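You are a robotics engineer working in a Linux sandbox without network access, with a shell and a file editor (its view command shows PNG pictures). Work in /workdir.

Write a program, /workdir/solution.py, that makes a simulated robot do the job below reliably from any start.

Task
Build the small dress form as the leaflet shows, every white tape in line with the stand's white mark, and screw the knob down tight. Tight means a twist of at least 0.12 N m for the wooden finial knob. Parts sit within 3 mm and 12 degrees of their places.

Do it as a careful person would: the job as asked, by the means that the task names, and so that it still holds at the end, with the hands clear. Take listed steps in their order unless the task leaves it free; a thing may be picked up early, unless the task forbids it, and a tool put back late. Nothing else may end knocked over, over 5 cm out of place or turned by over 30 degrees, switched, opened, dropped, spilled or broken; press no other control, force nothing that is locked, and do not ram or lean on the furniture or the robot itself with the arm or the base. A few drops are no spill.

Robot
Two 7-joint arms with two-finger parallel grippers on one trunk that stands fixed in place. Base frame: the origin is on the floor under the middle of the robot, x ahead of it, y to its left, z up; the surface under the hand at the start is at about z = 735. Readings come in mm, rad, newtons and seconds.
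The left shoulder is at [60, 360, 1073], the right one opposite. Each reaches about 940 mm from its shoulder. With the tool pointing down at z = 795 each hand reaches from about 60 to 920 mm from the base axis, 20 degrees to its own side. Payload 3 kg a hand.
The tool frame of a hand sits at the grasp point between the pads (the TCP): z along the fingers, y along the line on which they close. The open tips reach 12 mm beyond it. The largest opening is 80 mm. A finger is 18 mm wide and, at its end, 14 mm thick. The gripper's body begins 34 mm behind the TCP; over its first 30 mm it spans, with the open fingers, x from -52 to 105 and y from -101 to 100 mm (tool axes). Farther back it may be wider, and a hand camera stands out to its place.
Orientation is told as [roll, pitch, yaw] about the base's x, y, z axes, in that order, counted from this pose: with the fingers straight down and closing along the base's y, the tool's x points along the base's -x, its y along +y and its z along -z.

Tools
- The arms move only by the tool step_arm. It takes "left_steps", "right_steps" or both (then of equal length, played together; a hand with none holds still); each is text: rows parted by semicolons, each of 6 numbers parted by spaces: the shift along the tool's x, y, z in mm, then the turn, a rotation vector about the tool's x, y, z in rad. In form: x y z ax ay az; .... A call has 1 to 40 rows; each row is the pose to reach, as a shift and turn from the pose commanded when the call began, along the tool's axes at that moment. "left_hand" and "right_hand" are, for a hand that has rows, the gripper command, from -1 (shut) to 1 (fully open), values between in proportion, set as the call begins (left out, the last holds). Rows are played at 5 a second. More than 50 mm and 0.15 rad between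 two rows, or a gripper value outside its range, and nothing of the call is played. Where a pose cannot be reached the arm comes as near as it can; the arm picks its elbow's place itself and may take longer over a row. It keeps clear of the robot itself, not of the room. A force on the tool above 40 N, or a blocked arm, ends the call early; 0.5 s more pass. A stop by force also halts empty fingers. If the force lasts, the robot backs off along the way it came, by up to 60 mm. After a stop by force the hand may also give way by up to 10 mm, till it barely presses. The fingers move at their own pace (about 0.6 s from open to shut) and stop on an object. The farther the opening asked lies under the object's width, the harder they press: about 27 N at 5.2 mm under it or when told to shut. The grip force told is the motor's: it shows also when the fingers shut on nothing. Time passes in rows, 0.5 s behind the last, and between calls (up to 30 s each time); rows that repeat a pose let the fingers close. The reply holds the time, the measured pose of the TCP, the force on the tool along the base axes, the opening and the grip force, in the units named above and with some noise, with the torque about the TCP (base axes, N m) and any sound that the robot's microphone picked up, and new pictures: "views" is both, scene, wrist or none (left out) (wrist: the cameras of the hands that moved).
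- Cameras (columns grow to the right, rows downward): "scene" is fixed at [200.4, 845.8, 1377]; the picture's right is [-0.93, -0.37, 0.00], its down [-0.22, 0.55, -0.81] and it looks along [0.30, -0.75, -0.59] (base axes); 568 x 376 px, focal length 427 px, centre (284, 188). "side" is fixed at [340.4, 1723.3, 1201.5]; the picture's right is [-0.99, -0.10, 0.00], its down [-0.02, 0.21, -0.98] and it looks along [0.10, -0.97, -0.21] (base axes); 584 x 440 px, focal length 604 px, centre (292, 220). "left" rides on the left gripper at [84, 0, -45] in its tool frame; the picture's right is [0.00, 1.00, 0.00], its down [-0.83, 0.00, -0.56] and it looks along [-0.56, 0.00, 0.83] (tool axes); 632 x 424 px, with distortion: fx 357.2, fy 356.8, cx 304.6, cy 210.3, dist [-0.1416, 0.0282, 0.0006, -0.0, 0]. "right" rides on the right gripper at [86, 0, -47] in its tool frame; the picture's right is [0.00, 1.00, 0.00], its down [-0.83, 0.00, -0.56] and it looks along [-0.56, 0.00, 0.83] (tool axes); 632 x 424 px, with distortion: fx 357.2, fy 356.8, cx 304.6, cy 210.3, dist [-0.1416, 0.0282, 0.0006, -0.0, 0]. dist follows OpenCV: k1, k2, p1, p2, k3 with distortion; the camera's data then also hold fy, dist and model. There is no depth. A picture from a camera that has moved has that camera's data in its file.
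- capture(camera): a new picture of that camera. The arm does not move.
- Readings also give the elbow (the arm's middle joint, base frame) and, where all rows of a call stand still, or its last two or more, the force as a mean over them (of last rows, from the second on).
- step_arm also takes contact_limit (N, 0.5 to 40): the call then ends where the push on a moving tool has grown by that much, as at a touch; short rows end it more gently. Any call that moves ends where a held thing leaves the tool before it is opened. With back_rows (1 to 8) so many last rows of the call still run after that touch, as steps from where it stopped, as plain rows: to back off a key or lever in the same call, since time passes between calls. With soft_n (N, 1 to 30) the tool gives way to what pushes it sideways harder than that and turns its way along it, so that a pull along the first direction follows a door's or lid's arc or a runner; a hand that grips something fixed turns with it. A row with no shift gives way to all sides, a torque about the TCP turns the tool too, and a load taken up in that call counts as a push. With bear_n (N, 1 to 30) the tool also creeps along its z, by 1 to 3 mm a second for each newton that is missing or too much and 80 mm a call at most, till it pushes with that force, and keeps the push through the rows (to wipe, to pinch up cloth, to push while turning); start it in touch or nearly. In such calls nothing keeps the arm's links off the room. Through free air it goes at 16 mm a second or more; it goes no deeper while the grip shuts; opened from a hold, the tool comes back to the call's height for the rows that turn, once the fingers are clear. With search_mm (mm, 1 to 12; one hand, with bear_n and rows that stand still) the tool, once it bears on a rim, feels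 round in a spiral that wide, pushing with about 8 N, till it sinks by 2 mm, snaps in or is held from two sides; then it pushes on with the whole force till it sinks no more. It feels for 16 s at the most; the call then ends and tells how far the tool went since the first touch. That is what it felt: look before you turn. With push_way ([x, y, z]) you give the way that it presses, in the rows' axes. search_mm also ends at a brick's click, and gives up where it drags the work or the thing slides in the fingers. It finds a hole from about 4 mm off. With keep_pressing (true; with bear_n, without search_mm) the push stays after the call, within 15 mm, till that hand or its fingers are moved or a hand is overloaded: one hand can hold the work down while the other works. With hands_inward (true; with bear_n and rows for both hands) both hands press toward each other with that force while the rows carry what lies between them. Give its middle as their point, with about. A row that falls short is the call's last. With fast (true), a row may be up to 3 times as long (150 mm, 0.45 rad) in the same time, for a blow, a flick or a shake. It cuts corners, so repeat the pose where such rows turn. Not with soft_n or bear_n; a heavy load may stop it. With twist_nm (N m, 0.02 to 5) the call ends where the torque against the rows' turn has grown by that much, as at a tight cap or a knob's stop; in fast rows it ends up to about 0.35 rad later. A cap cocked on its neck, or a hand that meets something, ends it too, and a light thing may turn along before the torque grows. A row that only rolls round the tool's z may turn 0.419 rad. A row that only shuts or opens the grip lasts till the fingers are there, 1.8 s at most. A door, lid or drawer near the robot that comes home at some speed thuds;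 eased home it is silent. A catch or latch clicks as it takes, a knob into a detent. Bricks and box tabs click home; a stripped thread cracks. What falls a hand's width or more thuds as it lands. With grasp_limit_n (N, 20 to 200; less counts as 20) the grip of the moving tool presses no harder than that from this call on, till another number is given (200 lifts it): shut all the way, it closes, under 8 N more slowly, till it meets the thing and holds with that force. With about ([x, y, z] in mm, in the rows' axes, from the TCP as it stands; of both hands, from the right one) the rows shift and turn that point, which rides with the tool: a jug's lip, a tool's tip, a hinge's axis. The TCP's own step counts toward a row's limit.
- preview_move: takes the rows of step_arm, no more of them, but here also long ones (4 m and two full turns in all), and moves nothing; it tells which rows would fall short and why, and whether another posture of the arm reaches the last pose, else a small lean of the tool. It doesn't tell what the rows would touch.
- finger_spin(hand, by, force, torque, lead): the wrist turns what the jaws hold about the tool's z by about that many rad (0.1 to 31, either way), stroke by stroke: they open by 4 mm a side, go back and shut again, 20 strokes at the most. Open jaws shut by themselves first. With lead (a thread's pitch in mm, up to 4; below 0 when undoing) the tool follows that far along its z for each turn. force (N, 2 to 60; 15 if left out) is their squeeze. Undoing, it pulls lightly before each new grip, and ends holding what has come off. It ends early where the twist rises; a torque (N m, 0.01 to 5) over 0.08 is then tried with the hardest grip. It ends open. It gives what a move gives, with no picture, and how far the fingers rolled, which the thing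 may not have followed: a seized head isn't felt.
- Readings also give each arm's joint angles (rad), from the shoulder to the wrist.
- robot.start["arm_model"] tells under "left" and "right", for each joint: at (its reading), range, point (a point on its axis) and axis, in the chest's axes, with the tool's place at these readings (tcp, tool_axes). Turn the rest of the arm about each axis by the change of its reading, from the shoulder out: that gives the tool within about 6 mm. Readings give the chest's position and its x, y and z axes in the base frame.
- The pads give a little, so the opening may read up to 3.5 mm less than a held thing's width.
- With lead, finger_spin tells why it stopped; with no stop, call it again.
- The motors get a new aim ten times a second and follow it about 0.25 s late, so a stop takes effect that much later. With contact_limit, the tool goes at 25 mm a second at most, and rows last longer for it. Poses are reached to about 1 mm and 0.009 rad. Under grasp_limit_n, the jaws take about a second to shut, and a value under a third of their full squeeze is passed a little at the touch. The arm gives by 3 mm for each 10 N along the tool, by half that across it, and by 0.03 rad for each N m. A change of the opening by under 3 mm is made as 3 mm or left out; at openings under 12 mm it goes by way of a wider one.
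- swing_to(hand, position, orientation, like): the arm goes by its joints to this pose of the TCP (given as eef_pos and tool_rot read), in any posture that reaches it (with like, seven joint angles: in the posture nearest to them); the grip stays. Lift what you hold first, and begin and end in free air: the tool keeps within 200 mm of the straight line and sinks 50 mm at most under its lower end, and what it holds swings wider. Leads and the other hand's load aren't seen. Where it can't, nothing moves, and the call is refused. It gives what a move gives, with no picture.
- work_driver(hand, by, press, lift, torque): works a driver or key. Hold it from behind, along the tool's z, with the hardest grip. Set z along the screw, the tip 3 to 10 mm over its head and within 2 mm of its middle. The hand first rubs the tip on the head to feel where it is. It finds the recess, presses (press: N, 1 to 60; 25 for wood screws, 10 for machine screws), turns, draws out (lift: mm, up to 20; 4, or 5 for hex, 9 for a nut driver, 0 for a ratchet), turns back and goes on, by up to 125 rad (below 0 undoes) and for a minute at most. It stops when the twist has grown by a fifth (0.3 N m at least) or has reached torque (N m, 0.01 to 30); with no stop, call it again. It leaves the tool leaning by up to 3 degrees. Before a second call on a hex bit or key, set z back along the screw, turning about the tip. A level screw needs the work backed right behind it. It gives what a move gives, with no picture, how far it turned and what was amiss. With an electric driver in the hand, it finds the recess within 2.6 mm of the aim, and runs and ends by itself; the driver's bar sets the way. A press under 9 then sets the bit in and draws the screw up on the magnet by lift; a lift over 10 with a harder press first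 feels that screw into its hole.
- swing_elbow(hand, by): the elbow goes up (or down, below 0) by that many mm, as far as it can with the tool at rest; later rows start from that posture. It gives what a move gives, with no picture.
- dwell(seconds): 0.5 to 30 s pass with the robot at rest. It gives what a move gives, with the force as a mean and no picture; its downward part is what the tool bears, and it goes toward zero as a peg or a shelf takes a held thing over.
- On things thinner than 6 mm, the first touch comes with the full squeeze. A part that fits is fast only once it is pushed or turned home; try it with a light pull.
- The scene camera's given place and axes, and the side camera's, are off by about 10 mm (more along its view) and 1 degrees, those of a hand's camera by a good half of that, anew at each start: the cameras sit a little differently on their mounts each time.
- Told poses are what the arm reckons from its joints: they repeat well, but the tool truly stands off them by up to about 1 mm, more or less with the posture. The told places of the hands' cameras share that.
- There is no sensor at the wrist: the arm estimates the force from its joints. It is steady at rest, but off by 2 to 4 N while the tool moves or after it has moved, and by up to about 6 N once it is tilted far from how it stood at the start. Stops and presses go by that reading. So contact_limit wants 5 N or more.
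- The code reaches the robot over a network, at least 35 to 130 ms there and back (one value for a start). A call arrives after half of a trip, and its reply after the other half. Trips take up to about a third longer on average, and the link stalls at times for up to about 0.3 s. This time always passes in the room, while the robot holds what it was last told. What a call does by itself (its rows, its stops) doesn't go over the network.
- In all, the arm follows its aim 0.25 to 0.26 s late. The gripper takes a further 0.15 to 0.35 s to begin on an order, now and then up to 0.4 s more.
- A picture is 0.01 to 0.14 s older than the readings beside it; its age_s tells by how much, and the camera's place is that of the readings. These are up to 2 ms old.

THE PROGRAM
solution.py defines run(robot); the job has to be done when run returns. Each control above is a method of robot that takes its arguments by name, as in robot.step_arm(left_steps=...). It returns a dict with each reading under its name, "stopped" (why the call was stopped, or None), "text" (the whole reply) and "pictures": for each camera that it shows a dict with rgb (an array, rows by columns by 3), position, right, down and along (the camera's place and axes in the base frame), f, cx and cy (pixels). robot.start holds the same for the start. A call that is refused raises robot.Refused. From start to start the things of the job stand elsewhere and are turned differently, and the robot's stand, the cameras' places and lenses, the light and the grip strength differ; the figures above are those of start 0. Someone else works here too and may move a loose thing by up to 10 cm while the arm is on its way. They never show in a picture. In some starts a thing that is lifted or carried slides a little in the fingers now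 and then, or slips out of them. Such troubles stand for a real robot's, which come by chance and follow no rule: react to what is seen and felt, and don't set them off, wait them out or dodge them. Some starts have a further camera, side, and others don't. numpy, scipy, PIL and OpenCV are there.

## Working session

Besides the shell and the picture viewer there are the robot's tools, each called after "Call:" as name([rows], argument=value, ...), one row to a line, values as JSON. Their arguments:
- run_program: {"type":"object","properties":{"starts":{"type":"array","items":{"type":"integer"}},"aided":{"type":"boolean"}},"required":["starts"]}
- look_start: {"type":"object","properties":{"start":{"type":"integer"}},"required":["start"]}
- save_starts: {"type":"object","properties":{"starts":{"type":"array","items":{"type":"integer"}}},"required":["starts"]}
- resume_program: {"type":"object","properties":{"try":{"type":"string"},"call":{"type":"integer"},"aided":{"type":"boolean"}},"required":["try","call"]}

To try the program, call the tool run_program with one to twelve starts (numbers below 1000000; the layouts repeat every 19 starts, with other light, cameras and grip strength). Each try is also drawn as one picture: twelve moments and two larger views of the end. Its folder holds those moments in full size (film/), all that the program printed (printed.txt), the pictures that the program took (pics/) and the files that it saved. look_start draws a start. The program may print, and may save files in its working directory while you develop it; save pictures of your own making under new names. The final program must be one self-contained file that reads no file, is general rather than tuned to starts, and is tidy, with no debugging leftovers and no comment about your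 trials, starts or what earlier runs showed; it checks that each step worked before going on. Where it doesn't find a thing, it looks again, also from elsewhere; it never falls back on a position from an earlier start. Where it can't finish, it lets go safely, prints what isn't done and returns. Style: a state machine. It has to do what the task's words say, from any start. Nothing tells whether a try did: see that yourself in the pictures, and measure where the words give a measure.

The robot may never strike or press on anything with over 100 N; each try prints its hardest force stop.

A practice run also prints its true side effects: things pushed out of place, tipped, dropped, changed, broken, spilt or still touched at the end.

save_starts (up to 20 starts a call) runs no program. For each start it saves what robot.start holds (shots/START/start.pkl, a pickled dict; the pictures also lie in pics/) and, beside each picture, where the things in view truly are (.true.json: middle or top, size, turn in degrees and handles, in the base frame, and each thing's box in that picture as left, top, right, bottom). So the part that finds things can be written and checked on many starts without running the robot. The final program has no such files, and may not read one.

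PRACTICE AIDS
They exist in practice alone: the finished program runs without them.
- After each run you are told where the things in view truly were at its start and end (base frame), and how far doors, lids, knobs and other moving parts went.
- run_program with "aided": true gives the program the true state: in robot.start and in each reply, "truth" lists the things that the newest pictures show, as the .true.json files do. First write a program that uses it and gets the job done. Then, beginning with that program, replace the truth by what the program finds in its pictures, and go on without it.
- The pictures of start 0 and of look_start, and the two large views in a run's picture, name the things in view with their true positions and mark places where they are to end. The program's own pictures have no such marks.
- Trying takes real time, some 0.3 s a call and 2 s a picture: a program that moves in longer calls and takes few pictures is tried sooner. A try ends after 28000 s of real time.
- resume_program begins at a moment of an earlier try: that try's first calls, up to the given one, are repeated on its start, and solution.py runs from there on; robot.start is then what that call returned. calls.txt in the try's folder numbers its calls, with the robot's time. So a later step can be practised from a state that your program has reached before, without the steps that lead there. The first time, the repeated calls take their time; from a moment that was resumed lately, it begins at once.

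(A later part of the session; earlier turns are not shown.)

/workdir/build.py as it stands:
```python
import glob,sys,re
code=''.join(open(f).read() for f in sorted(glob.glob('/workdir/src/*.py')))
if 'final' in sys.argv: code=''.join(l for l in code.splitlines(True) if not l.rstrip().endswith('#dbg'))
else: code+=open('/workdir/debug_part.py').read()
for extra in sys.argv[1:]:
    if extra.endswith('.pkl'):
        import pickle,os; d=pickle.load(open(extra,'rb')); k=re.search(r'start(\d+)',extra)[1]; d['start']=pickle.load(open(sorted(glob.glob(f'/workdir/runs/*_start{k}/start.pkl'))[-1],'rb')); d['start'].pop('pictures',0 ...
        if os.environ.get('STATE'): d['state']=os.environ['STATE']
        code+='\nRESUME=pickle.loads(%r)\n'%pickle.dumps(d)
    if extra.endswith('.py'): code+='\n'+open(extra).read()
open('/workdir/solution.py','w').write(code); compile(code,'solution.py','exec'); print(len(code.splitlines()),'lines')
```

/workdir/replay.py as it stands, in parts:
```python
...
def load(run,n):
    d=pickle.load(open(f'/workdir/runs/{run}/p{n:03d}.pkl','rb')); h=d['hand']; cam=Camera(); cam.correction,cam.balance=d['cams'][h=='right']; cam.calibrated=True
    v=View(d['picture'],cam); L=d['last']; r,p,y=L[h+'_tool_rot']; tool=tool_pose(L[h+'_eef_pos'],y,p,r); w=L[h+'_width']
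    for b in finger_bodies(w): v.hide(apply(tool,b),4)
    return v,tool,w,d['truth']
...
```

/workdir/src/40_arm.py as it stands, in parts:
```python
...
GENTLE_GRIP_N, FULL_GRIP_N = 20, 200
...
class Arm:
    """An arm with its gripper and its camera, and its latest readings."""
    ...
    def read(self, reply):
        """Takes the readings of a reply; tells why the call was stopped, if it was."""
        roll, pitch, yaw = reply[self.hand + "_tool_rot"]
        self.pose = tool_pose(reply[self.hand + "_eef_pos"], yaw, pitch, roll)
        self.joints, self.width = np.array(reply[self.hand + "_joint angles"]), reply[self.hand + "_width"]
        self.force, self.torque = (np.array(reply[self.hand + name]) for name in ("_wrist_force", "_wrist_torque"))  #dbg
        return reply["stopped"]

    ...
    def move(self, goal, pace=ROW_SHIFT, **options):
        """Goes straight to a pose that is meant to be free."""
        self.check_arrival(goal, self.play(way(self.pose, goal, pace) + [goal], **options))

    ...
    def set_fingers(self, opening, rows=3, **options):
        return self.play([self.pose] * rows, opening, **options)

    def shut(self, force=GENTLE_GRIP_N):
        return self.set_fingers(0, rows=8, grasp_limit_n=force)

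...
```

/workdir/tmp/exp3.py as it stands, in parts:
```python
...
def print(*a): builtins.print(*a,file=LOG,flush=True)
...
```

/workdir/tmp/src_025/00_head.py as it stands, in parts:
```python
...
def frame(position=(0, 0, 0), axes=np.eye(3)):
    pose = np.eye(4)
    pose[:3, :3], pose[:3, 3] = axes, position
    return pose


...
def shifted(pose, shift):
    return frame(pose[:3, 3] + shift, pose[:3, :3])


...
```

Call:
run_program(starts=[1008,1009,1010,1011,1012,1013])

```text
start 1008: the program ran to its end; ended at 788 s after 427 calls; force stops 0; side effects: none; picture: runs/047_start1008/film.png
truly, at the start (base frame, mm): iron dress form stand middle [329.0, 39.0, 869.0], turned 178.0 degrees; turned column middle [369.0, 211.0, 761.0], turned -43.0 degrees; purple felt slice middle [454.0, 12.0, 751.0], turned 105.0 degrees; blue felt slice middle [455.0, 312.0, 751.0], turned 173.0 degrees; teal felt slice middle [471.0, -183.0, 751.0], turned 156.0 degrees; green felt slice middle [591.0, 48.0, 751.0], turned 84.0 degrees; yellow felt slice middle [395.0, -405.0, 750.0], turned 141.0 degrees; orange felt slice middle [566.0, 414.0, 751.0], turned 78.0 degrees; red felt slice middle [327.0, 461.0, 751.0], turned -136.0 degrees; pink felt slice middle [574.0, -53.0, 752.0], turned 40.0 degrees; cream felt neck middle [343.0, -326.0, 749.0], turned 173.0 degrees; brass neck cap middle [321.0, 357.0, 746.0], turned 17.0 degrees; wooden finial knob middle [269.0, -295.0, 756.0], turned 30.0 degrees; dress form leaflet middle [794.0, 174.0, 868.0], turned -103.0 degrees; dress form project board middle [425.0, 40.0, 738.0], turned -90.0 degrees
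truly, at the end (base frame, mm): iron dress form stand middle [328.0, 39.0, 869.0], turned 180.0 degrees; turned column middle [328.0, 39.0, 779.0], turned -158.0 degrees; purple felt slice middle [328.0, 37.0, 809.0], turned 180.0 degrees; blue felt slice middle [328.0, 38.0, 829.0], turned 180.0 degrees; teal felt slice middle [328.0, 38.0, 849.0], turned 180.0 degrees; green felt slice middle [328.0, 39.0, 869.0], turned 180.0 degrees; yellow felt slice middle [328.0, 42.0, 889.0], turned 178.0 degrees; orange felt slice middle [328.0, 44.0, 909.0], turned 178.0 degrees; red felt slice middle [328.0, 44.0, 929.0], turned 178.0 degrees; pink felt slice middle [328.0, 40.0, 950.0], turned 178.0 degrees; cream felt neck middle [328.0, 39.0, 969.0], turned -116.0 degrees; brass neck cap middle [328.0, 39.0, 982.0], turned -176.0 degrees; wooden finial knob middle [328.0, 39.0, 1003.0], turned 111.0 degrees
purple slice: it was set aside to be taken anew
green slice: it was set aside to be taken anew
column: on the stand
purple slice: on the stand
blue slice: on the stand
teal slice: on the stand
green slice: on the stand
yellow slice: on the stand
orange slice: on the stand
red slice: on the stand
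pink slice: on the stand
neck: on the stand
neck cap: on the stand
knob: on the stand
knob: tight
The dress form is built.

start 1009: the program ran to its end; ended at 792 s after 437 calls; force stops 0; side effects: none; picture: runs/047_start1009/film.png
truly, at the start (base frame, mm): iron dress form stand middle [520.0, -60.0, 869.0], turned -90.0 degrees; turned column middle [403.0, -127.0, 761.0], turned 164.0 degrees; purple felt slice middle [479.0, -455.0, 751.0], turned 36.0 degrees; blue felt slice middle [537.0, 318.0, 751.0], turned -125.0 degrees; teal felt slice middle [382.0, -229.0, 751.0], turned 56.0 degrees; green felt slice middle [600.0, 122.0, 751.0], turned 40.0 degrees; yellow felt slice middle [376.0, -447.0, 751.0], turned 71.0 degrees; orange felt slice middle [336.0, 135.0, 751.0], turned 124.0 degrees; red felt slice middle [329.0, -21.0, 751.0], turned 9.0 degrees; pink felt slice middle [633.0, -182.0, 752.0], turned 161.0 degrees; cream felt neck middle [291.0, -369.0, 748.0], turned 133.0 degrees; brass neck cap middle [414.0, 23.0, 746.0], turned -88.0 degrees; wooden finial knob middle [519.0, -150.0, 756.0], turned 89.0 degrees; dress form project board middle [475.0, -60.0, 738.0], turned -90.0 degrees; dress form leaflet middle [828.0, 154.0, 868.0], turned -88.0 degrees
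truly, at the end (base frame, mm): iron dress form stand middle [520.0, -60.0, 869.0], turned -91.0 degrees; turned column middle [520.0, -60.0, 779.0], turned -178.0 degrees; purple felt slice middle [521.0, -60.0, 809.0], turned -90.0 degrees; blue felt slice middle [521.0, -60.0, 829.0], turned -91.0 degrees; teal felt slice middle [521.0, -60.0, 849.0], turned -91.0 degrees; green felt slice middle [519.0, -60.0, 869.0], turned -91.0 degrees; yellow felt slice middle [516.0, -60.0, 889.0], turned -91.0 degrees; orange felt slice middle [515.0, -60.0, 909.0], turned -91.0 degrees; red felt slice middle [515.0, -60.0, 929.0], turned -91.0 degrees; pink felt slice middle [518.0, -60.0, 950.0], turned -91.0 degrees; cream felt neck middle [520.0, -60.0, 969.0], turned -67.0 degrees; brass neck cap middle [520.0, -60.0, 982.0], turned -108.0 degrees; wooden finial knob middle [520.0, -60.0, 1003.0], turned -82.0 degrees
neck: it was set aside to be taken anew
knob: it was set aside to be taken anew
column: on the stand
purple slice: on the stand
blue slice: on the stand
teal slice: on the stand
green slice: on the stand
yellow slice: on the stand
orange slice: on the stand
red slice: on the stand
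pink slice: on the stand
neck: on the stand
neck cap: on the stand
knob: on the stand
knob: tight
The dress form is built.

start 1010: the program ran to its end; ended at 800 s after 433 calls; force stops 0; side effects: none; picture: runs/047_start1010/film.png
truly, at the start (base frame, mm): iron dress form stand middle [472.0, 73.0, 869.0], turned -166.0 degrees; turned column middle [403.0, 434.0, 761.0], turned -24.0 degrees; purple felt slice middle [274.0, -266.0, 751.0], turned 6.0 degrees; blue felt slice middle [523.0, 433.0, 751.0], turned 57.0 degrees; teal felt slice middle [391.0, -212.0, 751.0], turned 4.0 degrees; green felt slice middle [563.0, 282.0, 751.0], turned 27.0 degrees; yellow felt slice middle [381.0, -133.0, 751.0], turned 2.0 degrees; orange felt slice middle [302.0, 168.0, 751.0], turned -57.0 degrees; red felt slice middle [304.0, 360.0, 751.0], turned 157.0 degrees; pink felt slice middle [554.0, -121.0, 752.0], turned 22.0 degrees; cream felt neck middle [447.0, -433.0, 749.0], turned -68.0 degrees; brass neck cap middle [292.0, 54.0, 746.0], turned -155.0 degrees; wooden finial knob middle [348.0, 59.0, 756.0], turned -143.0 degrees; dress form leaflet middle [748.0, 162.0, 868.0], turned -93.0 degrees; dress form project board middle [423.0, 1.0, 738.0], turned -90.0 degrees
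truly, at the end (base frame, mm): iron dress form stand middle [473.0, 72.0, 869.0], turned -167.0 degrees; turned column middle [473.0, 72.0, 779.0], turned -111.0 degrees; purple felt slice middle [473.0, 71.0, 809.0], turned -166.0 degrees; blue felt slice middle [473.0, 71.0, 829.0], turned -168.0 degrees; teal felt slice middle [473.0, 72.0, 849.0], turned -166.0 degrees; green felt slice middle [472.0, 73.0, 869.0], turned -166.0 degrees; yellow felt slice middle [472.0, 76.0, 889.0], turned -166.0 degrees; orange felt slice middle [471.0, 77.0, 909.0], turned -166.0 degrees; red felt slice middle [472.0, 77.0, 929.0], turned -166.0 degrees; pink felt slice middle [472.0, 74.0, 950.0], turned -167.0 degrees; cream felt neck middle [473.0, 73.0, 969.0], turned -16.0 degrees; brass neck cap middle [473.0, 72.0, 982.0], turned 61.0 degrees; wooden finial knob middle [473.0, 72.0, 1003.0], turned -8.0 degrees
column: it isn't where it was
column: on the stand
purple slice: on the stand
blue slice: on the stand
teal slice: on the stand
green slice: on the stand
yellow slice: on the stand
orange slice: on the stand
red slice: on the stand
pink slice: on the stand
neck: on the stand
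neck cap: on the stand
knob: on the stand
knob: tight
The dress form is built.

start 1011: the program ran to its end; ended at 778 s after 426 calls; force stops 0; side effects: none; picture: runs/047_start1011/film.png
truly, at the start (base frame, mm): iron dress form stand middle [474.0, -13.0, 869.0], turned 81.0 degrees; turned column middle [318.0, 65.0, 761.0], turned 138.0 degrees; purple felt slice middle [499.0, -156.0, 751.0], turned -95.0 degrees; blue felt slice middle [534.0, 395.0, 751.0], turned 75.0 degrees; teal felt slice middle [350.0, -153.0, 751.0], turned -6.0 degrees; green felt slice middle [602.0, 142.0, 751.0], turned 96.0 degrees; yellow felt slice middle [428.0, -467.0, 749.0], turned -59.0 degrees; orange felt slice middle [441.0, 197.0, 751.0], turned -15.0 degrees; red felt slice middle [307.0, 209.0, 751.0], turned -75.0 degrees; pink felt slice middle [627.0, -283.0, 752.0], turned 23.0 degrees; cream felt neck middle [291.0, -80.0, 748.0], turned 24.0 degrees; brass neck cap middle [449.0, 114.0, 746.0], turned 167.0 degrees; wooden finial knob middle [427.0, -142.0, 756.0], turned 136.0 degrees; dress form project board middle [475.0, -10.0, 738.0], turned -90.0 degrees; dress form leaflet middle [830.0, 95.0, 868.0], turned -83.0 degrees
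truly, at the end (base frame, mm): iron dress form stand middle [473.0, -14.0, 869.0], turned 78.0 degrees; turned column middle [473.0, -13.0, 779.0], turned -115.0 degrees; purple felt slice middle [472.0, -13.0, 809.0], turned 78.0 degrees; blue felt slice middle [472.0, -13.0, 829.0], turned 78.0 degrees; teal felt slice middle [472.0, -13.0, 849.0], turned 78.0 degrees; green felt slice middle [474.0, -14.0, 869.0], turned 79.0 degrees; yellow felt slice middle [477.0, -14.0, 889.0], turned 81.0 degrees; orange felt slice middle [478.0, -15.0, 909.0], turned 79.0 degrees; red felt slice middle [478.0, -14.0, 929.0], turned 79.0 degrees; pink felt slice middle [475.0, -14.0, 950.0], turned 79.0 degrees; cream felt neck middle [474.0, -14.0, 969.0], turned 101.0 degrees; brass neck cap middle [473.0, -14.0, 982.0], turned 159.0 degrees; wooden finial knob middle [473.0, -14.0, 1003.0], turned -51.0 degrees
column: on the stand
purple slice: on the stand
blue slice: on the stand
teal slice: it isn't where it was
teal slice: on the stand
green slice: on the stand
yellow slice: on the stand
orange slice: on the stand
red slice: on the stand
pink slice: on the stand
neck: on the stand
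neck cap: on the stand
knob: on the stand
knob: tight
The dress form is built.

start 1012: the program ran to its end; ended at 854 s after 466 calls; force stops 0; side effects: none; picture: runs/047_start1012/film.png
truly, at the start (base frame, mm): iron dress form stand middle [471.0, 108.0, 869.0], turned 75.0 degrees; turned column middle [298.0, 151.0, 761.0], turned 15.0 degrees; purple felt slice middle [405.0, -205.0, 751.0], turned 114.0 degrees; blue felt slice middle [548.0, 428.0, 751.0], turned 142.0 degrees; teal felt slice middle [273.0, -259.0, 751.0], turned 68.0 degrees; green felt slice middle [547.0, 318.0, 751.0], turned 123.0 degrees; yellow felt slice middle [448.0, -93.0, 751.0], turned 67.0 degrees; orange felt slice middle [390.0, 284.0, 751.0], turned 6.0 degrees; red felt slice middle [268.0, 267.0, 751.0], turned -75.0 degrees; pink felt slice middle [639.0, -372.0, 746.0], turned 110.0 degrees; cream felt neck middle [274.0, 88.0, 749.0], turned 83.0 degrees; brass neck cap middle [276.0, 387.0, 746.0], turned -76.0 degrees; wooden finial knob middle [261.0, -66.0, 756.0], turned -70.0 degrees; dress form leaflet middle [756.0, 168.0, 868.0], turned -89.0 degrees; dress form project board middle [425.0, 22.0, 738.0], turned -90.0 degrees
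truly, at the end (base frame, mm): iron dress form stand middle [469.0, 106.0, 869.0], turned 73.0 degrees; turned column middle [469.0, 106.0, 779.0], turned -68.0 degrees; purple felt slice middle [468.0, 107.0, 809.0], turned 72.0 degrees; blue felt slice middle [468.0, 106.0, 829.0], turned 72.0 degrees; teal felt slice middle [468.0, 106.0, 849.0], turned 72.0 degrees; green felt slice middle [469.0, 103.0, 869.0], turned 73.0 degrees; yellow felt slice middle [472.0, 105.0, 889.0], turned 74.0 degrees; orange felt slice middle [474.0, 105.0, 909.0], turned 75.0 degrees; red felt slice middle [473.0, 105.0, 929.0], turned 74.0 degrees; pink felt slice middle [470.0, 106.0, 950.0], turned 74.0 degrees; cream felt neck middle [468.0, 106.0, 968.0], turned 49.0 degrees; brass neck cap middle [469.0, 106.0, 982.0], turned -5.0 degrees; wooden finial knob middle [469.0, 106.0, 1003.0], turned -80.0 degrees
green slice: it was set aside to be taken anew
red slice: it was set aside to be taken anew
column: it isn't where it was
column: on the stand
purple slice: on the stand
blue slice: on the stand
teal slice: on the stand
green slice: on the stand
yellow slice: on the stand
orange slice: on the stand
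red slice: on the stand
pink slice: on the stand
neck: on the stand
neck cap: on the stand
knob: on the stand
knob: tight
The dress form is built.

start 1013: the program ran to its end; ended at 857 s after 461 calls; force stops 0; side effects: none; picture: runs/047_start1013/film.png
truly, at the start (base frame, mm): iron dress form stand middle [573.0, -58.0, 869.0], turned -90.0 degrees; turned column middle [471.0, -125.0, 761.0], turned 36.0 degrees; purple felt slice middle [476.0, -413.0, 751.0], turned 171.0 degrees; blue felt slice middle [524.0, 364.0, 751.0], turned 15.0 degrees; teal felt slice middle [413.0, -45.0, 751.0], turned 172.0 degrees; green felt slice middle [633.0, 99.0, 751.0], turned 137.0 degrees; yellow felt slice middle [448.0, -506.0, 750.0], turned -131.0 degrees; orange felt slice middle [460.0, 108.0, 751.0], turned 36.0 degrees; red felt slice middle [402.0, 290.0, 751.0], turned -39.0 degrees; pink felt slice middle [622.0, -423.0, 752.0], turned -58.0 degrees; cream felt neck middle [362.0, -160.0, 749.0], turned 156.0 degrees; brass neck cap middle [574.0, -160.0, 746.0], turned 55.0 degrees; wooden finial knob middle [377.0, -372.0, 756.0], turned 8.0 degrees; dress form leaflet middle [868.0, 93.0, 868.0], turned -83.0 degrees; dress form project board middle [528.0, -58.0, 738.0], turned -90.0 degrees
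truly, at the end (base frame, mm): iron dress form stand middle [573.0, -58.0, 869.0], turned -94.0 degrees; turned column middle [573.0, -59.0, 779.0], turned 84.0 degrees; purple felt slice middle [575.0, -59.0, 809.0], turned -92.0 degrees; blue felt slice middle [574.0, -58.0, 829.0], turned -93.0 degrees; teal felt slice middle [574.0, -58.0, 849.0], turned -93.0 degrees; green felt slice middle [573.0, -58.0, 869.0], turned -92.0 degrees; yellow felt slice middle [570.0, -58.0, 889.0], turned -93.0 degrees; orange felt slice middle [568.0, -58.0, 909.0], turned -92.0 degrees; red felt slice middle [568.0, -58.0, 929.0], turned -92.0 degrees; pink felt slice middle [572.0, -58.0, 950.0], turned -92.0 degrees; cream felt neck middle [573.0, -58.0, 969.0], turned -103.0 degrees; brass neck cap middle [573.0, -58.0, 982.0], turned -148.0 degrees; wooden finial knob middle [573.0, -58.0, 1003.0], turned -48.0 degrees
neck cap: it was set aside to be taken anew
knob: it was set aside to be taken anew
column: on the stand
purple slice: on the stand
blue slice: on the stand
teal slice: it isn't where it was
teal slice: on the stand
green slice: on the stand
yellow slice: on the stand
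orange slice: on the stand
red slice: on the stand
pink slice: on the stand
neck: on the stand
neck cap: on the stand
knob: on the stand
knob: tight
The dress form is built.
```

```bash
cd /workdir && ls runs/047_start1012 runs/047_start1012/film; cat > tmp/t_end.py <<'EOF'
import sys,glob,pickle,numpy as np
names=['turned column']+[c+' felt slice' for c in 'purple blue teal green yellow orange red pink'.split()]+['cream felt neck','brass neck cap','wooden finial knob']
rows=[];runs=[]
for run in sorted(sum((glob.glob('/workdir/runs/'+p) for p in sys.argv[1:]),[])):
    ps=sorted(glob.glob(run+'/p[0-9]*.pkl'))
    if not ps or 'is built' not in open(run+'/printed.txt').read(): continue
    t={x['name']:x for x in pickle.load(open(ps[-1],'rb'))['truth'] or []}
    if 'iron dress form stand' not in t: continue
    s=t['iron dress form stand']; a=np.radians(s['yaw']); R=np.array([[np.cos(a),np.sin(a)],[-np.sin(a),np.cos(a)]])
    rows.append([[*(R@(np.array(t[n]['centre'][:2])-s['centre'][:2])),(t[n]['yaw']-s['yaw']+180)%360-180] if n in t else [np.nan]*3 for n in names]); runs.append(run[-12:])
rows=np.array(rows); med=np.nanmedian(rows,0); d=rows-med
for i,n in enumerate(names):
    e=np.hypot(d[:,i,0],d[:,i,1]); k=np.argsort(-np.nan_to_num(e))[:3]
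    print('%-20s n=%d med %s  worst'%(n,np.isfinite(e).sum(),med[i].round(1)),[(runs[j],d[j,i].round(1).tolist()) for j in k])
EOF
python tmp/t_end.py '03*' '04*'
```

```text
runs/047_start1012:
calls.txt
film
film.png
pics
printed.txt
solution.py

runs/047_start1012/film:
00_0s.png
01_26s.png
02_73s.png
03_118s.png
04_152s.png
05_197s.png
06_283s.png
07_353s.png
08_440s.png
09_544s.png
10_749s.png
11_854s.png
turned column        n=48 med [ 0.  0. -7.]  worst [('041_start131', [1.0, 1.0, -7.0]), ('046_start137', [1.2, -0.8, 155.0]), ('/030_start22', [-1.0, 0.2, -53.0])]
purple felt slice    n=48 med [-0.   1.3  0. ]  worst [('/031_start32', [1.3, 0.2, -2.0]), ('041_start131', [1.0, 0.7, 0.0]), ('/030_start20', [0.9, 0.7, 0.0])]
blue felt slice      n=48 med [-0.1  2.   0. ]  worst [('/030_start31', [1.1, -0.9, 0.0]), ('046_start134', [1.0, -0.9, 0.0]), ('34_start1001', [1.3, -0.4, 1.0])]
teal felt slice      n=48 med [-0.  1.  0.]  worst [('/030_start31', [1.0, -1.0, 0.0]), ('041_start132', [1.0, 1.0, 0.0]), ('/030_start20', [0.9, 1.1, 0.0])]
green felt slice     n=48 med [ 0.  -0.2  0.5]  worst [('041_start128', [1.0, -0.8, -0.5]), ('034_start106', [0.5, -1.2, -0.5]), ('037_start119', [1.0, 0.4, -0.5])]
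yellow felt slice    n=48 med [ 0.1 -3.3  0.5]  worst [('046_start141', [-0.1, -1.2, -0.5]), ('037_start122', [-0.1, -1.2, 1.5]), ('/030_start22', [-1.0, -0.6, 0.5])]
orange felt slice    n=48 med [ 0.1 -5.   0. ]  worst [('/031_start32', [1.2, 0.2, 1.0]), ('041_start127', [-0.9, 0.6, 1.0]), ('041_start132', [0.0, 1.0, 1.0])]
red felt slice       n=48 med [ 0.1 -5.   0. ]  worst [('034_start105', [0.8, 1.1, 0.0]), ('/031_start32', [1.2, 0.2, 1.0]), ('/031_start30', [-0.7, 0.9, 0.0])]
pink felt slice      n=48 med [ 0.  -1.3  0. ]  worst [('046_start134', [1.1, -0.7, 1.0]), ('/031_start25', [-0.9, -0.8, 0.0]), ('/031_start43', [-0.5, -0.9, -1.0])]
cream felt neck      n=48 med [ 0.   0.  58.5]  worst [('041_start132', [1.0, 1.0, -173.5]), ('/030_start31', [0.0, -1.0, 58.5]), ('/030_start29', [1.0, 0.3, -32.5])]
brass neck cap       n=48 med [ 0.  0. 15.]  worst [('/030_start29', [1.0, 0.3, 100.0]), ('/031_start25', [-1.0, -0.1, -61.0]), ('/030_start24', [0.0, 0.0, 27.0])]
wooden finial knob   n=48 med [  0.   0. -12.]  worst [('/031_start25', [-1.0, -0.1, 67.0]), ('/030_start20', [0.0, 0.0, -107.0]), ('/030_start24', [0.0, 0.0, -40.0])]
```

View /workdir/runs/047_start1012/film.png

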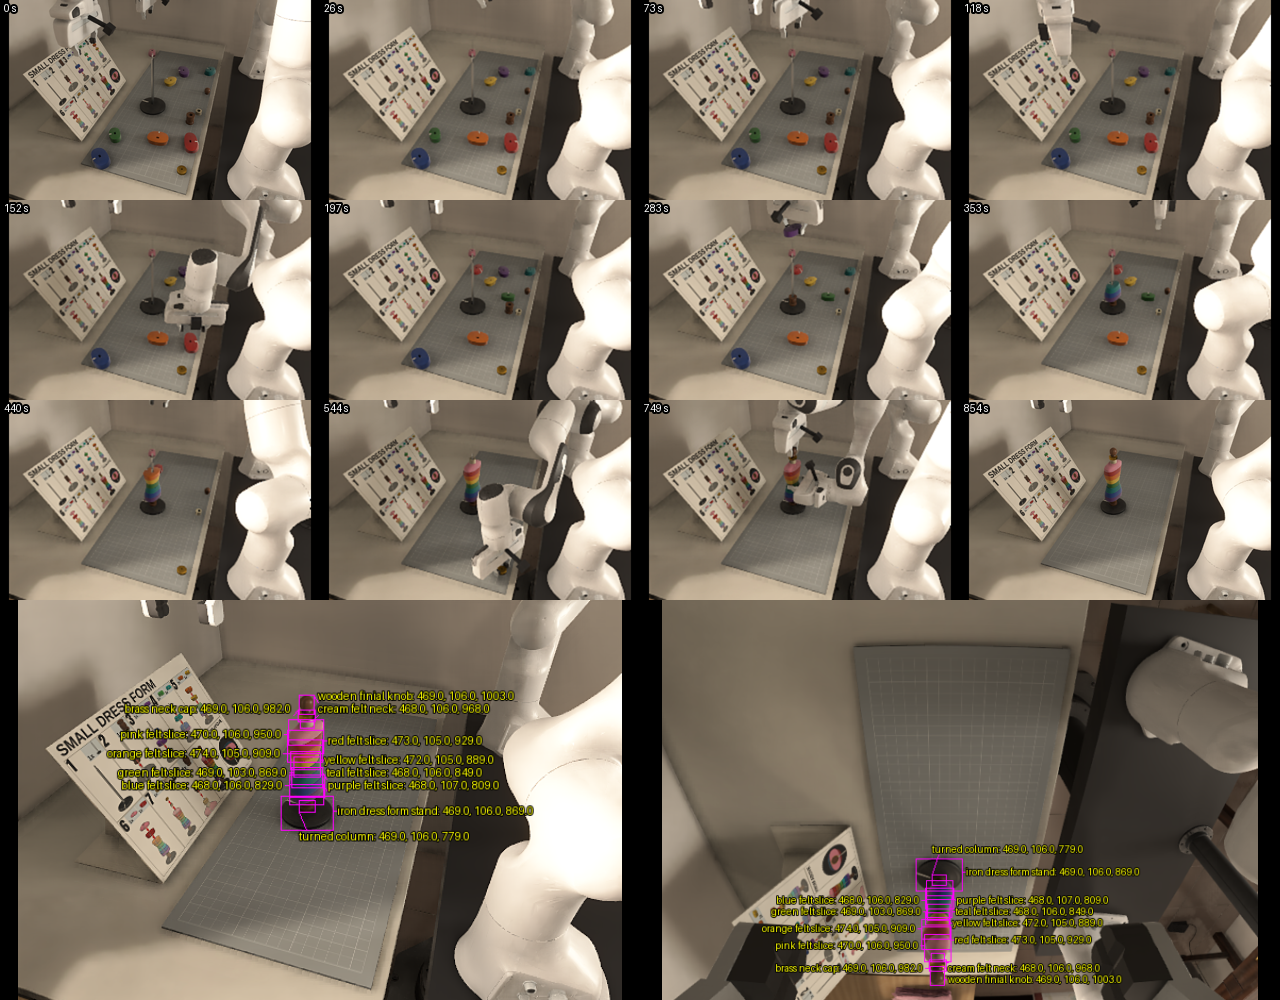

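```bash
cd /workdir && awk '$1>=335' runs/047_start1012/calls.txt | awk '{printf "%s %s %s | ", $1,$2,$4} END {print ""}'; ls runs/047_start1012/pics | tail -14 | tr '\n' ' '; cat > solution.py <<'EOF'
import numpy as np
def run(robot):
    r = robot.start
    for k in r:
        if any(w in k for w in ('eef_pos', 'width', 'wrist_force', 'wrist_torque', 'tool_rot')): print(k, r[k], end='; ')
    t = {x['name']: x for x in robot.capture(camera='scene')['truth']}
    print()
    for n in ('iron dress form stand', 'teal felt slice', 'green felt slice', 'yellow felt slice'): print(n, t[n]['centre'], t[n]['yaw'], t[n]['tilt'])
EOF
```

```text
335 579.5 step_arm | 336 582.9 swing_to | 337 584.1 step_arm | 338 584.2 capture | 339 585.5 step_arm | 340 587.3 step_arm | 341 587.4 capture | 342 589.6 step_arm | 343 590.8 step_arm | 344 590.9 capture | 345 593.3 swing_to | 346 596.6 swing_to | 347 598.1 step_arm | 348 600.1 step_arm | 349 600.2 capture | 350 601.3 step_arm | 351 604.1 step_arm | 352 606.7 step_arm | 353 608.9 swing_to | 354 610.0 step_arm | 355 611.0 step_arm | 356 611.1 capture | 357 615.9 step_arm | 358 616.0 capture | 359 617.5 step_arm | 360 619.3 step_arm | 361 621.9 step_arm | 362 623.6 step_arm | 363 626.2 step_arm | 364 628.0 step_arm | 365 630.5 step_arm | 366 632.3 step_arm | 367 634.9 step_arm | 368 636.7 step_arm | 369 639.3 step_arm | 370 641.1 step_arm | 371 643.7 step_arm | 372 645.5 step_arm | 373 648.1 step_arm | 374 649.9 step_arm | 375 652.5 step_arm | 376 654.3 step_arm | 377 657.0 step_arm | 378 658.6 step_arm | 379 661.2 step_arm | 380 663.0 step_arm | 381 665.6 step_arm | 382 667.4 step_arm | 383 670.0 step_arm | 384 671.8 step_arm | 385 674.4 step_arm | 386 676.1 step_arm | 387 678.8 step_arm | 388 680.5 step_arm | 389 683.1 step_arm | 390 684.9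 step_arm | 391 687.5 step_arm | 392 689.4 step_arm | 393 692.0 step_arm | 394 694.6 step_arm | 395 697.2 step_arm | 396 699.0 step_arm | 397 701.8 step_arm | 398 704.4 step_arm | 399 707.0 step_arm | 400 708.8 step_arm | 401 711.4 step_arm | 402 714.0 step_arm | 403 716.6 step_arm | 404 721.6 step_arm | 405 721.7 capture | 406 726.5 step_arm | 407 726.6 capture | 408 728.2 step_arm | 409 730.0 step_arm | 410 733.3 step_arm | 411 735.9 step_arm | 412 738.5 step_arm | 413 740.5 step_arm | 414 743.3 step_arm | 415 745.1 step_arm | 416 747.7 step_arm | 417 749.5 step_arm | 418 752.1 step_arm | 419 753.9 step_arm | 420 756.5 step_arm | 421 758.3 step_arm | 422 760.9 step_arm | 423 762.5 step_arm | 424 765.1 step_arm | 425 766.9 step_arm | 426 770.2 step_arm | 427 772.7 step_arm | 428 775.3 step_arm | 429 777.1 step_arm | 430 779.7 step_arm | 431 781.3 step_arm | 432 783.9 step_arm | 433 785.7 step_arm | 434 788.3 step_arm | 435 789.9 step_arm | 436 792.5 step_arm | 437 794.3 step_arm | 438 796.9 step_arm | 439 798.7 step_arm | 440 801.4 step_arm | 441 803.1 step_arm | 442 805.8 step_arm | 443 807.5 step_arm | 444 810.1 step_arm | 445 811.9 step_arm | 446 814.5 step_arm | 447 816.3 step_arm | 448 818.9 step_arm | 449 820.5 step_arm | 450 821.5 step_arm | 451 823.3 step_arm | 452 825.9 step_arm | 453 827.7 step_arm | 454 828.9 step_arm | 455 830.7 step_arm | 456 833.3 step_arm | 457 834.7 step_arm | 458 836.9 step_arm | 459 838.1 step_arm | 460 842.1 swing_to | 461 844.1 step_arm | 462 846.1 step_arm | 463 849.1 swing_to | 464 851.3 swing_to | 465 851.4 capture | 466 853.8 swing_to | 
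385_left.json 385_left.png 390_right.json 390_right.png 398_left.json 398_left.png 400_left.json 400_left.png 450_left.json 450_left.png 452_left.json 452_left.png 513_left.json 513_left.png 
```

Call:
resume_program(try="047_start1012", call=352, aided=true)

```text
start 1012: the program ran to its end; ended at 607 s after 1 calls; force stops 0; side effects: df green is still touched; df yellow is still touched; picture: runs/048_start1012/film.png
truly, at the start (base frame, mm): iron dress form stand middle [471.0, 108.0, 869.0], turned 75.0 degrees; turned column middle [298.0, 151.0, 761.0], turned 15.0 degrees; purple felt slice middle [405.0, -205.0, 751.0], turned 114.0 degrees; blue felt slice middle [548.0, 428.0, 751.0], turned 142.0 degrees; teal felt slice middle [273.0, -259.0, 751.0], turned 68.0 degrees; green felt slice middle [547.0, 318.0, 751.0], turned 123.0 degrees; yellow felt slice middle [448.0, -93.0, 751.0], turned 67.0 degrees; orange felt slice middle [390.0, 284.0, 751.0], turned 6.0 degrees; red felt slice middle [268.0, 267.0, 751.0], turned -75.0 degrees; pink felt slice middle [639.0, -372.0, 746.0], turned 110.0 degrees; cream felt neck middle [274.0, 88.0, 749.0], turned 83.0 degrees; brass neck cap middle [276.0, 387.0, 746.0], turned -76.0 degrees; wooden finial knob middle [261.0, -66.0, 756.0], turned -70.0 degrees; dress form leaflet middle [756.0, 168.0, 868.0], turned -89.0 degrees; dress form project board middle [425.0, 22.0, 738.0], turned -90.0 degrees
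truly, at the end (base frame, mm): iron dress form stand middle [471.0, 108.0, 869.0], turned 75.0 degrees; turned column middle [470.0, 108.0, 779.0], turned -66.0 degrees; purple felt slice middle [470.0, 108.0, 809.0], turned 75.0 degrees; blue felt slice middle [470.0, 108.0, 829.0], turned 75.0 degrees; teal felt slice middle [470.0, 108.0, 849.0], turned 75.0 degrees; green felt slice middle [471.0, 105.0, 868.0], turned 74.0 degrees; yellow felt slice middle [475.0, 107.0, 888.0], turned 76.0 degrees; orange felt slice middle [476.0, 106.0, 908.0], turned 76.0 degrees; red felt slice middle [476.0, 106.0, 928.0], turned 76.0 degrees; pink felt slice middle [472.0, 107.0, 949.0], turned 76.0 degrees; cream felt neck middle [471.0, 108.0, 968.0], turned 50.0 degrees; brass neck cap middle [471.0, 108.0, 981.0], turned 30.0 degrees; wooden finial knob middle [471.0, 108.0, 1008.0], turned -151.0 degrees; dress form project board middle [425.0, 22.0, 738.0], turned -90.0 degrees; dress form leaflet middle [756.0, 168.0, 868.0], turned -89.0 degrees
left_eef_pos [450.4, 488.2, 1279.9]; left_tool_rot [-0.002, 0.0, -1.569]; left_wrist_force [-0.8, 1.2, -0.1]; left_wrist_torque [-0.15, -0.11, -0.16]; left_width 39.0; right_eef_pos [466.3, 107.6, 868.7]; right_tool_rot [-0.19, 1.555, 2.908]; right_wrist_force [-3.1, 5.0, -0.6]; right_wrist_torque [0.01, -0.49, -0.41]; right_width 51.2; 
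iron dress form stand [471.0, 108.0, 869.0] 75.0 0
teal felt slice [470.0, 108.0, 849.0] 75.0 0
green felt slice [471.0, 104.0, 868.0] 74.0 0
yellow felt slice [475.0, 106.0, 888.0] 76.0 0
```

Call:
resume_program(try="047_start1012", call=408, aided=true)

```text
start 1012: the program ran to its end; ended at 728 s after 1 calls; force stops 0; side effects: df green is still touched; picture: runs/049_start1012/film.png
truly, at the start (base frame, mm): iron dress form stand middle [471.0, 108.0, 869.0], turned 75.0 degrees; turned column middle [298.0, 151.0, 761.0], turned 15.0 degrees; purple felt slice middle [405.0, -205.0, 751.0], turned 114.0 degrees; blue felt slice middle [548.0, 428.0, 751.0], turned 142.0 degrees; teal felt slice middle [273.0, -259.0, 751.0], turned 68.0 degrees; green felt slice middle [547.0, 318.0, 751.0], turned 123.0 degrees; yellow felt slice middle [448.0, -93.0, 751.0], turned 67.0 degrees; orange felt slice middle [390.0, 284.0, 751.0], turned 6.0 degrees; red felt slice middle [268.0, 267.0, 751.0], turned -75.0 degrees; pink felt slice middle [639.0, -372.0, 746.0], turned 110.0 degrees; cream felt neck middle [274.0, 88.0, 749.0], turned 83.0 degrees; brass neck cap middle [276.0, 387.0, 746.0], turned -76.0 degrees; wooden finial knob middle [261.0, -66.0, 756.0], turned -70.0 degrees; dress form leaflet middle [756.0, 168.0, 868.0], turned -89.0 degrees; dress form project board middle [425.0, 22.0, 738.0], turned -90.0 degrees
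truly, at the end (base frame, mm): iron dress form stand middle [470.0, 106.0, 869.0], turned 75.0 degrees; turned column middle [471.0, 106.0, 779.0], turned -66.0 degrees; purple felt slice middle [469.0, 106.0, 809.0], turned 75.0 degrees; blue felt slice middle [469.0, 106.0, 829.0], turned 75.0 degrees; teal felt slice middle [470.0, 106.0, 848.0], turned 75.0 degrees; green felt slice middle [470.0, 103.0, 868.0], turned 74.0 degrees; yellow felt slice middle [474.0, 105.0, 888.0], turned 76.0 degrees; orange felt slice middle [475.0, 105.0, 908.0], turned 77.0 degrees; red felt slice middle [475.0, 105.0, 928.0], turned 76.0 degrees; pink felt slice middle [472.0, 106.0, 949.0], turned 76.0 degrees; cream felt neck middle [470.0, 106.0, 968.0], turned 51.0 degrees; brass neck cap middle [470.0, 106.0, 981.0], turned 30.0 degrees; wooden finial knob middle [470.0, 106.0, 1004.0], turned -3.0 degrees; dress form project board middle [425.0, 22.0, 738.0], turned -90.0 degrees; dress form leaflet middle [756.0, 168.0, 868.0], turned -89.0 degrees
left_eef_pos [471.1, 106.0, 1008.0]; left_tool_rot [0.0, -0.002, -0.084]; left_wrist_force [-0.1, 0.9, 1.1]; left_wrist_torque [-0.18, -0.07, -0.09]; left_width 38.7; right_eef_pos [466.0, 105.8, 868.5]; right_tool_rot [-0.168, 1.555, 2.927]; right_wrist_force [-5.4, 2.0, 2.5]; right_wrist_torque [0.1, -0.35, -0.67]; right_width 51.2; 
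iron dress form stand [471.0, 106.0, 869.0] 75.0 0
teal felt slice [470.0, 106.0, 848.0] 75.0 0
green felt slice [470.0, 103.0, 868.0] 74.0 0
yellow felt slice [474.0, 105.0, 888.0] 76.0 0
```

Call:
resume_program(try="047_start1012", call=456, aided=true)

```text
start 1012: the program ran to its end; ended at 834 s after 1 calls; force stops 0; side effects: df green is still touched; df yellow is still touched; picture: runs/050_start1012/film.png
truly, at the start (base frame, mm): iron dress form stand middle [471.0, 108.0, 869.0], turned 75.0 degrees; turned column middle [298.0, 151.0, 761.0], turned 15.0 degrees; purple felt slice middle [405.0, -205.0, 751.0], turned 114.0 degrees; blue felt slice middle [548.0, 428.0, 751.0], turned 142.0 degrees; teal felt slice middle [273.0, -259.0, 751.0], turned 68.0 degrees; green felt slice middle [547.0, 318.0, 751.0], turned 123.0 degrees; yellow felt slice middle [448.0, -93.0, 751.0], turned 67.0 degrees; orange felt slice middle [390.0, 284.0, 751.0], turned 6.0 degrees; red felt slice middle [268.0, 267.0, 751.0], turned -75.0 degrees; pink felt slice middle [639.0, -372.0, 746.0], turned 110.0 degrees; cream felt neck middle [274.0, 88.0, 749.0], turned 83.0 degrees; brass neck cap middle [276.0, 387.0, 746.0], turned -76.0 degrees; wooden finial knob middle [261.0, -66.0, 756.0], turned -70.0 degrees; dress form leaflet middle [756.0, 168.0, 868.0], turned -89.0 degrees; dress form project board middle [425.0, 22.0, 738.0], turned -90.0 degrees
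truly, at the end (base frame, mm): iron dress form stand middle [469.0, 106.0, 869.0], turned 73.0 degrees; turned column middle [470.0, 105.0, 779.0], turned -68.0 degrees; purple felt slice middle [468.0, 106.0, 809.0], turned 73.0 degrees; blue felt slice middle [468.0, 106.0, 828.0], turned 73.0 degrees; teal felt slice middle [468.0, 106.0, 848.0], turned 72.0 degrees; green felt slice middle [469.0, 102.0, 868.0], turned 73.0 degrees; yellow felt slice middle [473.0, 105.0, 888.0], turned 75.0 degrees; orange felt slice middle [474.0, 104.0, 908.0], turned 75.0 degrees; red felt slice middle [474.0, 104.0, 927.0], turned 74.0 degrees; pink felt slice middle [471.0, 105.0, 948.0], turned 74.0 degrees; cream felt neck middle [469.0, 105.0, 967.0], turned 49.0 degrees; brass neck cap middle [469.0, 105.0, 981.0], turned -5.0 degrees; wooden finial knob middle [469.0, 106.0, 1002.0], turned -79.0 degrees; dress form project board middle [425.0, 22.0, 738.0], turned -90.0 degrees; dress form leaflet middle [756.0, 168.0, 868.0], turned -89.0 degrees
left_eef_pos [471.5, 105.6, 1008.3]; left_tool_rot [0.0, 0.002, -0.033]; left_wrist_force [-0.3, 0.7, -1.3]; left_wrist_torque [0.01, -0.17, 0.02]; left_width 38.7; right_eef_pos [464.8, 105.5, 868.3]; right_tool_rot [0.213, 1.553, -2.987]; right_wrist_force [-2.4, 0.0, -1.1]; right_wrist_torque [-0.15, -0.52, -0.47]; right_width 51.2; 
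iron dress form stand [469.0, 106.0, 869.0] 73.0 0
teal felt slice [468.0, 106.0, 848.0] 72.0 0
green felt slice [469.0, 102.0, 868.0] 73.0 0
yellow felt slice [473.0, 105.0, 888.0] 75.0 0
```

```bash
cd /workdir && cat > tmp/x_hold.py <<'EOF'

class Chain:
    def __init__(self,*a): pass
def run(robot):
    arm=Arm(robot,'right'); base=arm.pose; rng=np.random.default_rng(1)
    def state():
        t={x['name']:x for x in robot.capture(camera='scene')['truth']}
        s=t['iron dress form stand']; a=np.radians(s['yaw']); R=np.array([[np.cos(a),np.sin(a)],[-np.sin(a),np.cos(a)]])
        g=t['green felt slice']
        return s, 'green %s yaw %d dz %d stand %s %s t%s'%((R@(np.array(g['centre'][:2])-s['centre'][:2])).round(1),g['yaw']-s['yaw'],g['centre'][2]-869,s['centre'][:2],s['yaw'],s['tilt'])
    s0,txt=state(); print('start',txt)
    arm.set_fingers(80,rows=5); s,txt=state(); print('open',txt)
    for k in range(7):
        d=np.array([0,0,0]) if k==0 else rng.uniform(-1,1,3)*[2.5,1.5,2.5]
        for mode in ('full','gentle',52,55):
            arm.move(shifted(base,np.r_[np.array(s['centre'][:2])-s0['centre'][:2],0])@frame(d),pace=10)
            if mode=='full': arm.shut(FULL_GRIP_N)
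            elif mode=='gentle': arm.shut()
            else: arm.set_fingers(mode,rows=8,grasp_limit_n=200)
            r=robot.dwell(seconds=0.5); arm.read(r)
            s,txt=state(); print(d.round(1),mode,'w',arm.width,'N',r['right_gripper_force'],txt)
            arm.set_fingers(80,rows=5)
EOF
python build.py final tmp/x_hold.py
```

```text
1864 lines
```

Call:
resume_program(try="047_start1012", call=352, aided=true)

```text
start 1012: the program ran to its end; ended at 832 s after 143 calls; force stops 0; side effects: none; picture: runs/051_start1012/film.png
truly, at the start (base frame, mm): iron dress form stand middle [471.0, 108.0, 869.0], turned 75.0 degrees; turned column middle [298.0, 151.0, 761.0], turned 15.0 degrees; purple felt slice middle [405.0, -205.0, 751.0], turned 114.0 degrees; blue felt slice middle [548.0, 428.0, 751.0], turned 142.0 degrees; teal felt slice middle [273.0, -259.0, 751.0], turned 68.0 degrees; green felt slice middle [547.0, 318.0, 751.0], turned 123.0 degrees; yellow felt slice middle [448.0, -93.0, 751.0], turned 67.0 degrees; orange felt slice middle [390.0, 284.0, 751.0], turned 6.0 degrees; red felt slice middle [268.0, 267.0, 751.0], turned -75.0 degrees; pink felt slice middle [639.0, -372.0, 746.0], turned 110.0 degrees; cream felt neck middle [274.0, 88.0, 749.0], turned 83.0 degrees; brass neck cap middle [276.0, 387.0, 746.0], turned -76.0 degrees; wooden finial knob middle [261.0, -66.0, 756.0], turned -70.0 degrees; dress form leaflet middle [756.0, 168.0, 868.0], turned -89.0 degrees; dress form project board middle [425.0, 22.0, 738.0], turned -90.0 degrees
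truly, at the end (base frame, mm): iron dress form stand middle [480.0, 96.0, 869.0], turned 62.0 degrees; turned column middle [480.0, 96.0, 779.0], turned -77.0 degrees; purple felt slice middle [479.0, 96.0, 809.0], turned 63.0 degrees; blue felt slice middle [479.0, 96.0, 829.0], turned 63.0 degrees; teal felt slice middle [480.0, 96.0, 849.0], turned 62.0 degrees; green felt slice middle [480.0, 95.0, 869.0], turned 61.0 degrees; yellow felt slice middle [483.0, 94.0, 889.0], turned 65.0 degrees; orange felt slice middle [484.0, 94.0, 908.0], turned 65.0 degrees; red felt slice middle [484.0, 94.0, 928.0], turned 65.0 degrees; pink felt slice middle [481.0, 95.0, 949.0], turned 65.0 degrees; cream felt neck middle [480.0, 96.0, 968.0], turned 35.0 degrees; brass neck cap middle [480.0, 96.0, 982.0], turned 19.0 degrees; wooden finial knob middle [480.0, 96.0, 1008.0], turned -164.0 degrees; dress form project board middle [425.0, 20.0, 738.0], turned -90.0 degrees; dress form leaflet middle [756.0, 168.0, 868.0], turned -89.0 degrees
 [471.0, 108.0] 75.0 t0
[0 0 0] gentle w 53.3 N 15.6 green [ 1.2 -0.7] yaw 0 dz 0 stand [471.0, 108.0] 75.0 t0
[0 0 0] 52 w 54.6 N 10.7 green [0. 0.] yaw -1 dz 0 stand [471.0, 108.0] 75.0 t0
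[0 0 0] 55 w 56.7 N 4.0 green [0. 0.] yaw 0 dz 0 stand [471.0, 108.0] 75.0 t0
[ 0.1  1.4 -1.8] full w 51.5 N 30.2 green [0. 0.] yaw -1 dz 0 stand [471.0, 108.0] 75.0 t0
[ 0.1  1.4 -1.8] gentle w 53.3 N 16.3 green [-1.9 -0.5] yaw -1 dz 0 stand [471.0, 108.0] 75.0 t0
[ 0.1  1.4 -1.8] 52 w 54.3 N 10.3 green [-1.9 -0.5] yaw 0 dz 0 stand [471.0, 107.0] 75.0 t0
[ 0.1  1.4 -1.8] 55 w 56.4 N 4.9 green [-1.9 -0.5] yaw 0 dz 0 stand [471.0, 106.0] 75.0 t1
[ 2.2 -0.6 -0.4] full w 53.6 N 26.5 green [-2.9 -0.8] yaw 0 dz 0 stand [470.0, 105.0] 75.0 t1
[ 2.2 -0.6 -0.4] gentle w 54.6 N 16.4 green [-1.9 -0.5] yaw 0 dz 0 stand [470.0, 105.0] 75.0 t1
[ 2.2 -0.6 -0.4] 52 w 55.4 N 13.4 green [-1.9 -0.5] yaw 0 dz 0 stand [470.0, 104.0] 75.0 t1
[ 2.2 -0.6 -0.4] 55 w 56.7 N 6.5 green [-1.9 -0.5] yaw 0 dz 0 stand [470.0, 105.0] 75.0 t1
[ 1.6 -0.3  0.2] full w 51.2 N 29.9 green [-3.2  0.2] yaw 0 dz 0 stand [470.0, 104.0] 75.0 t1
[ 1.6 -0.3  0.2] gentle w 55.1 N 16.3 green [-2.6 -1.7] yaw 0 dz 0 stand [469.0, 104.0] 75.0 t1
[ 1.6 -0.3  0.2] 52 w 54.6 N 11.0 green [-2.6 -1.7] yaw 0 dz 0 stand [469.0, 104.0] 75.0 t1
[ 1.6 -0.3  0.2] 55 w 56.9 N 5.3 green [-1.9 -0.5] yaw 0 dz 1 stand [469.0, 103.0] 75.0 t1
[-2.4  0.8  0.2] full w 54.1 N 30.4 green [0. 0.] yaw 0 dz 0 stand [469.0, 101.0] 75.0 t2
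[-2.4  0.8  0.2] gentle w 55.6 N 17.3 green [-1.9 -0.5] yaw 0 dz 0 stand [468.0, 99.0] 75.0 t3
[-2.4  0.8  0.2] 52 w 56.2 N 16.7 green [-1.9 -0.5] yaw 1 dz 0 stand [468.0, 98.0] 75.0 t3
[-2.4  0.8  0.2] 55 w 56.9 N 9.8 green [-1.9 -0.5] yaw -1 dz 1 stand [468.0, 96.0] 75.0 t4
[-0.9  0.9 -1. ] full w 51.7 N 29.2 green [-2.9 -0.8] yaw 0 dz 0 stand [468.0, 95.0] 74.0 t4
[-0.9  0.9 -1. ] gentle w 53.3 N 16.5 green [-2.9 -0.8] yaw -1 dz -1 stand [468.0, 93.0] 74.0 t4
[-0.9  0.9 -1. ] 52 w 54.6 N 10.8 green [-2.9 -0.8] yaw -2 dz 0 stand [468.0, 92.0] 74.0 t4
[-0.9  0.9 -1. ] 55 w 56.7 N 7.3 green [-1.9 -0.6] yaw -2 dz 0 stand [468.0, 89.0] 73.0 t5
[-0.2 -1.1 -0.5] full w 51.7 N 30.1 green [-2.8 -1. ] yaw -2 dz 0 stand [470.0, 89.0] 71.0 t4
[-0.2 -1.1 -0.5] gentle w 55.4 N 16.0 green [-2.2  0.1] yaw -2 dz -1 stand [472.0, 87.0] 67.0 t5
[-0.2 -1.1 -0.5] 52 w 54.3 N 10.0 green [-0.9 -0.4] yaw -1 dz 0 stand [475.0, 87.0] 65.0 t4
[-0.2 -1.1 -0.5] 55 w 57.2 N 8.9 green [-0.9 -0.5] yaw -1 dz 2 stand [477.0, 84.0] 62.0 t5
```

```bash
cd /workdir && head -5 runs/051_start1012/printed.txt; grep -h "waist" runs/03[4-7]*/log.txt runs/04[16]*/log.txt | awk '{print $5}' | sort -n | tr '\n' ' '
```

```text
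start green [-3.9 -1. ] yaw -1 dz -1 stand [471.0, 108.0] 75.0 t0
open green [-0.7 -1.2] yaw 0 dz 0 stand [471.0, 108.0] 75.0 t0
[0 0 0] full w 51.5 N 29.4 green [-1.  -0.3] yaw -1 dz 0 stand [471.0, 108.0] 75.0 t0
[0 0 0] gentle w 53.3 N 15.6 green [ 1.2 -0.7] yaw 0 dz 0 stand [471.0, 108.0] 75.0 t0
[0 0 0] 52 w 54.6 N 10.7 green [0. 0.] yaw -1 dz 0 stand [471.0, 108.0] 75.0 t0
50.00 50.10 50.20 50.20 50.40 50.40 50.50 50.50 50.50 50.70 50.80 50.90 50.90 51.00 51.00 51.00 51.40 51.50 51.50 51.70 51.70 51.70 51.80 51.80 52.00 52.00 52.10 52.40 52.40 52.40 52.70 55.00 
```

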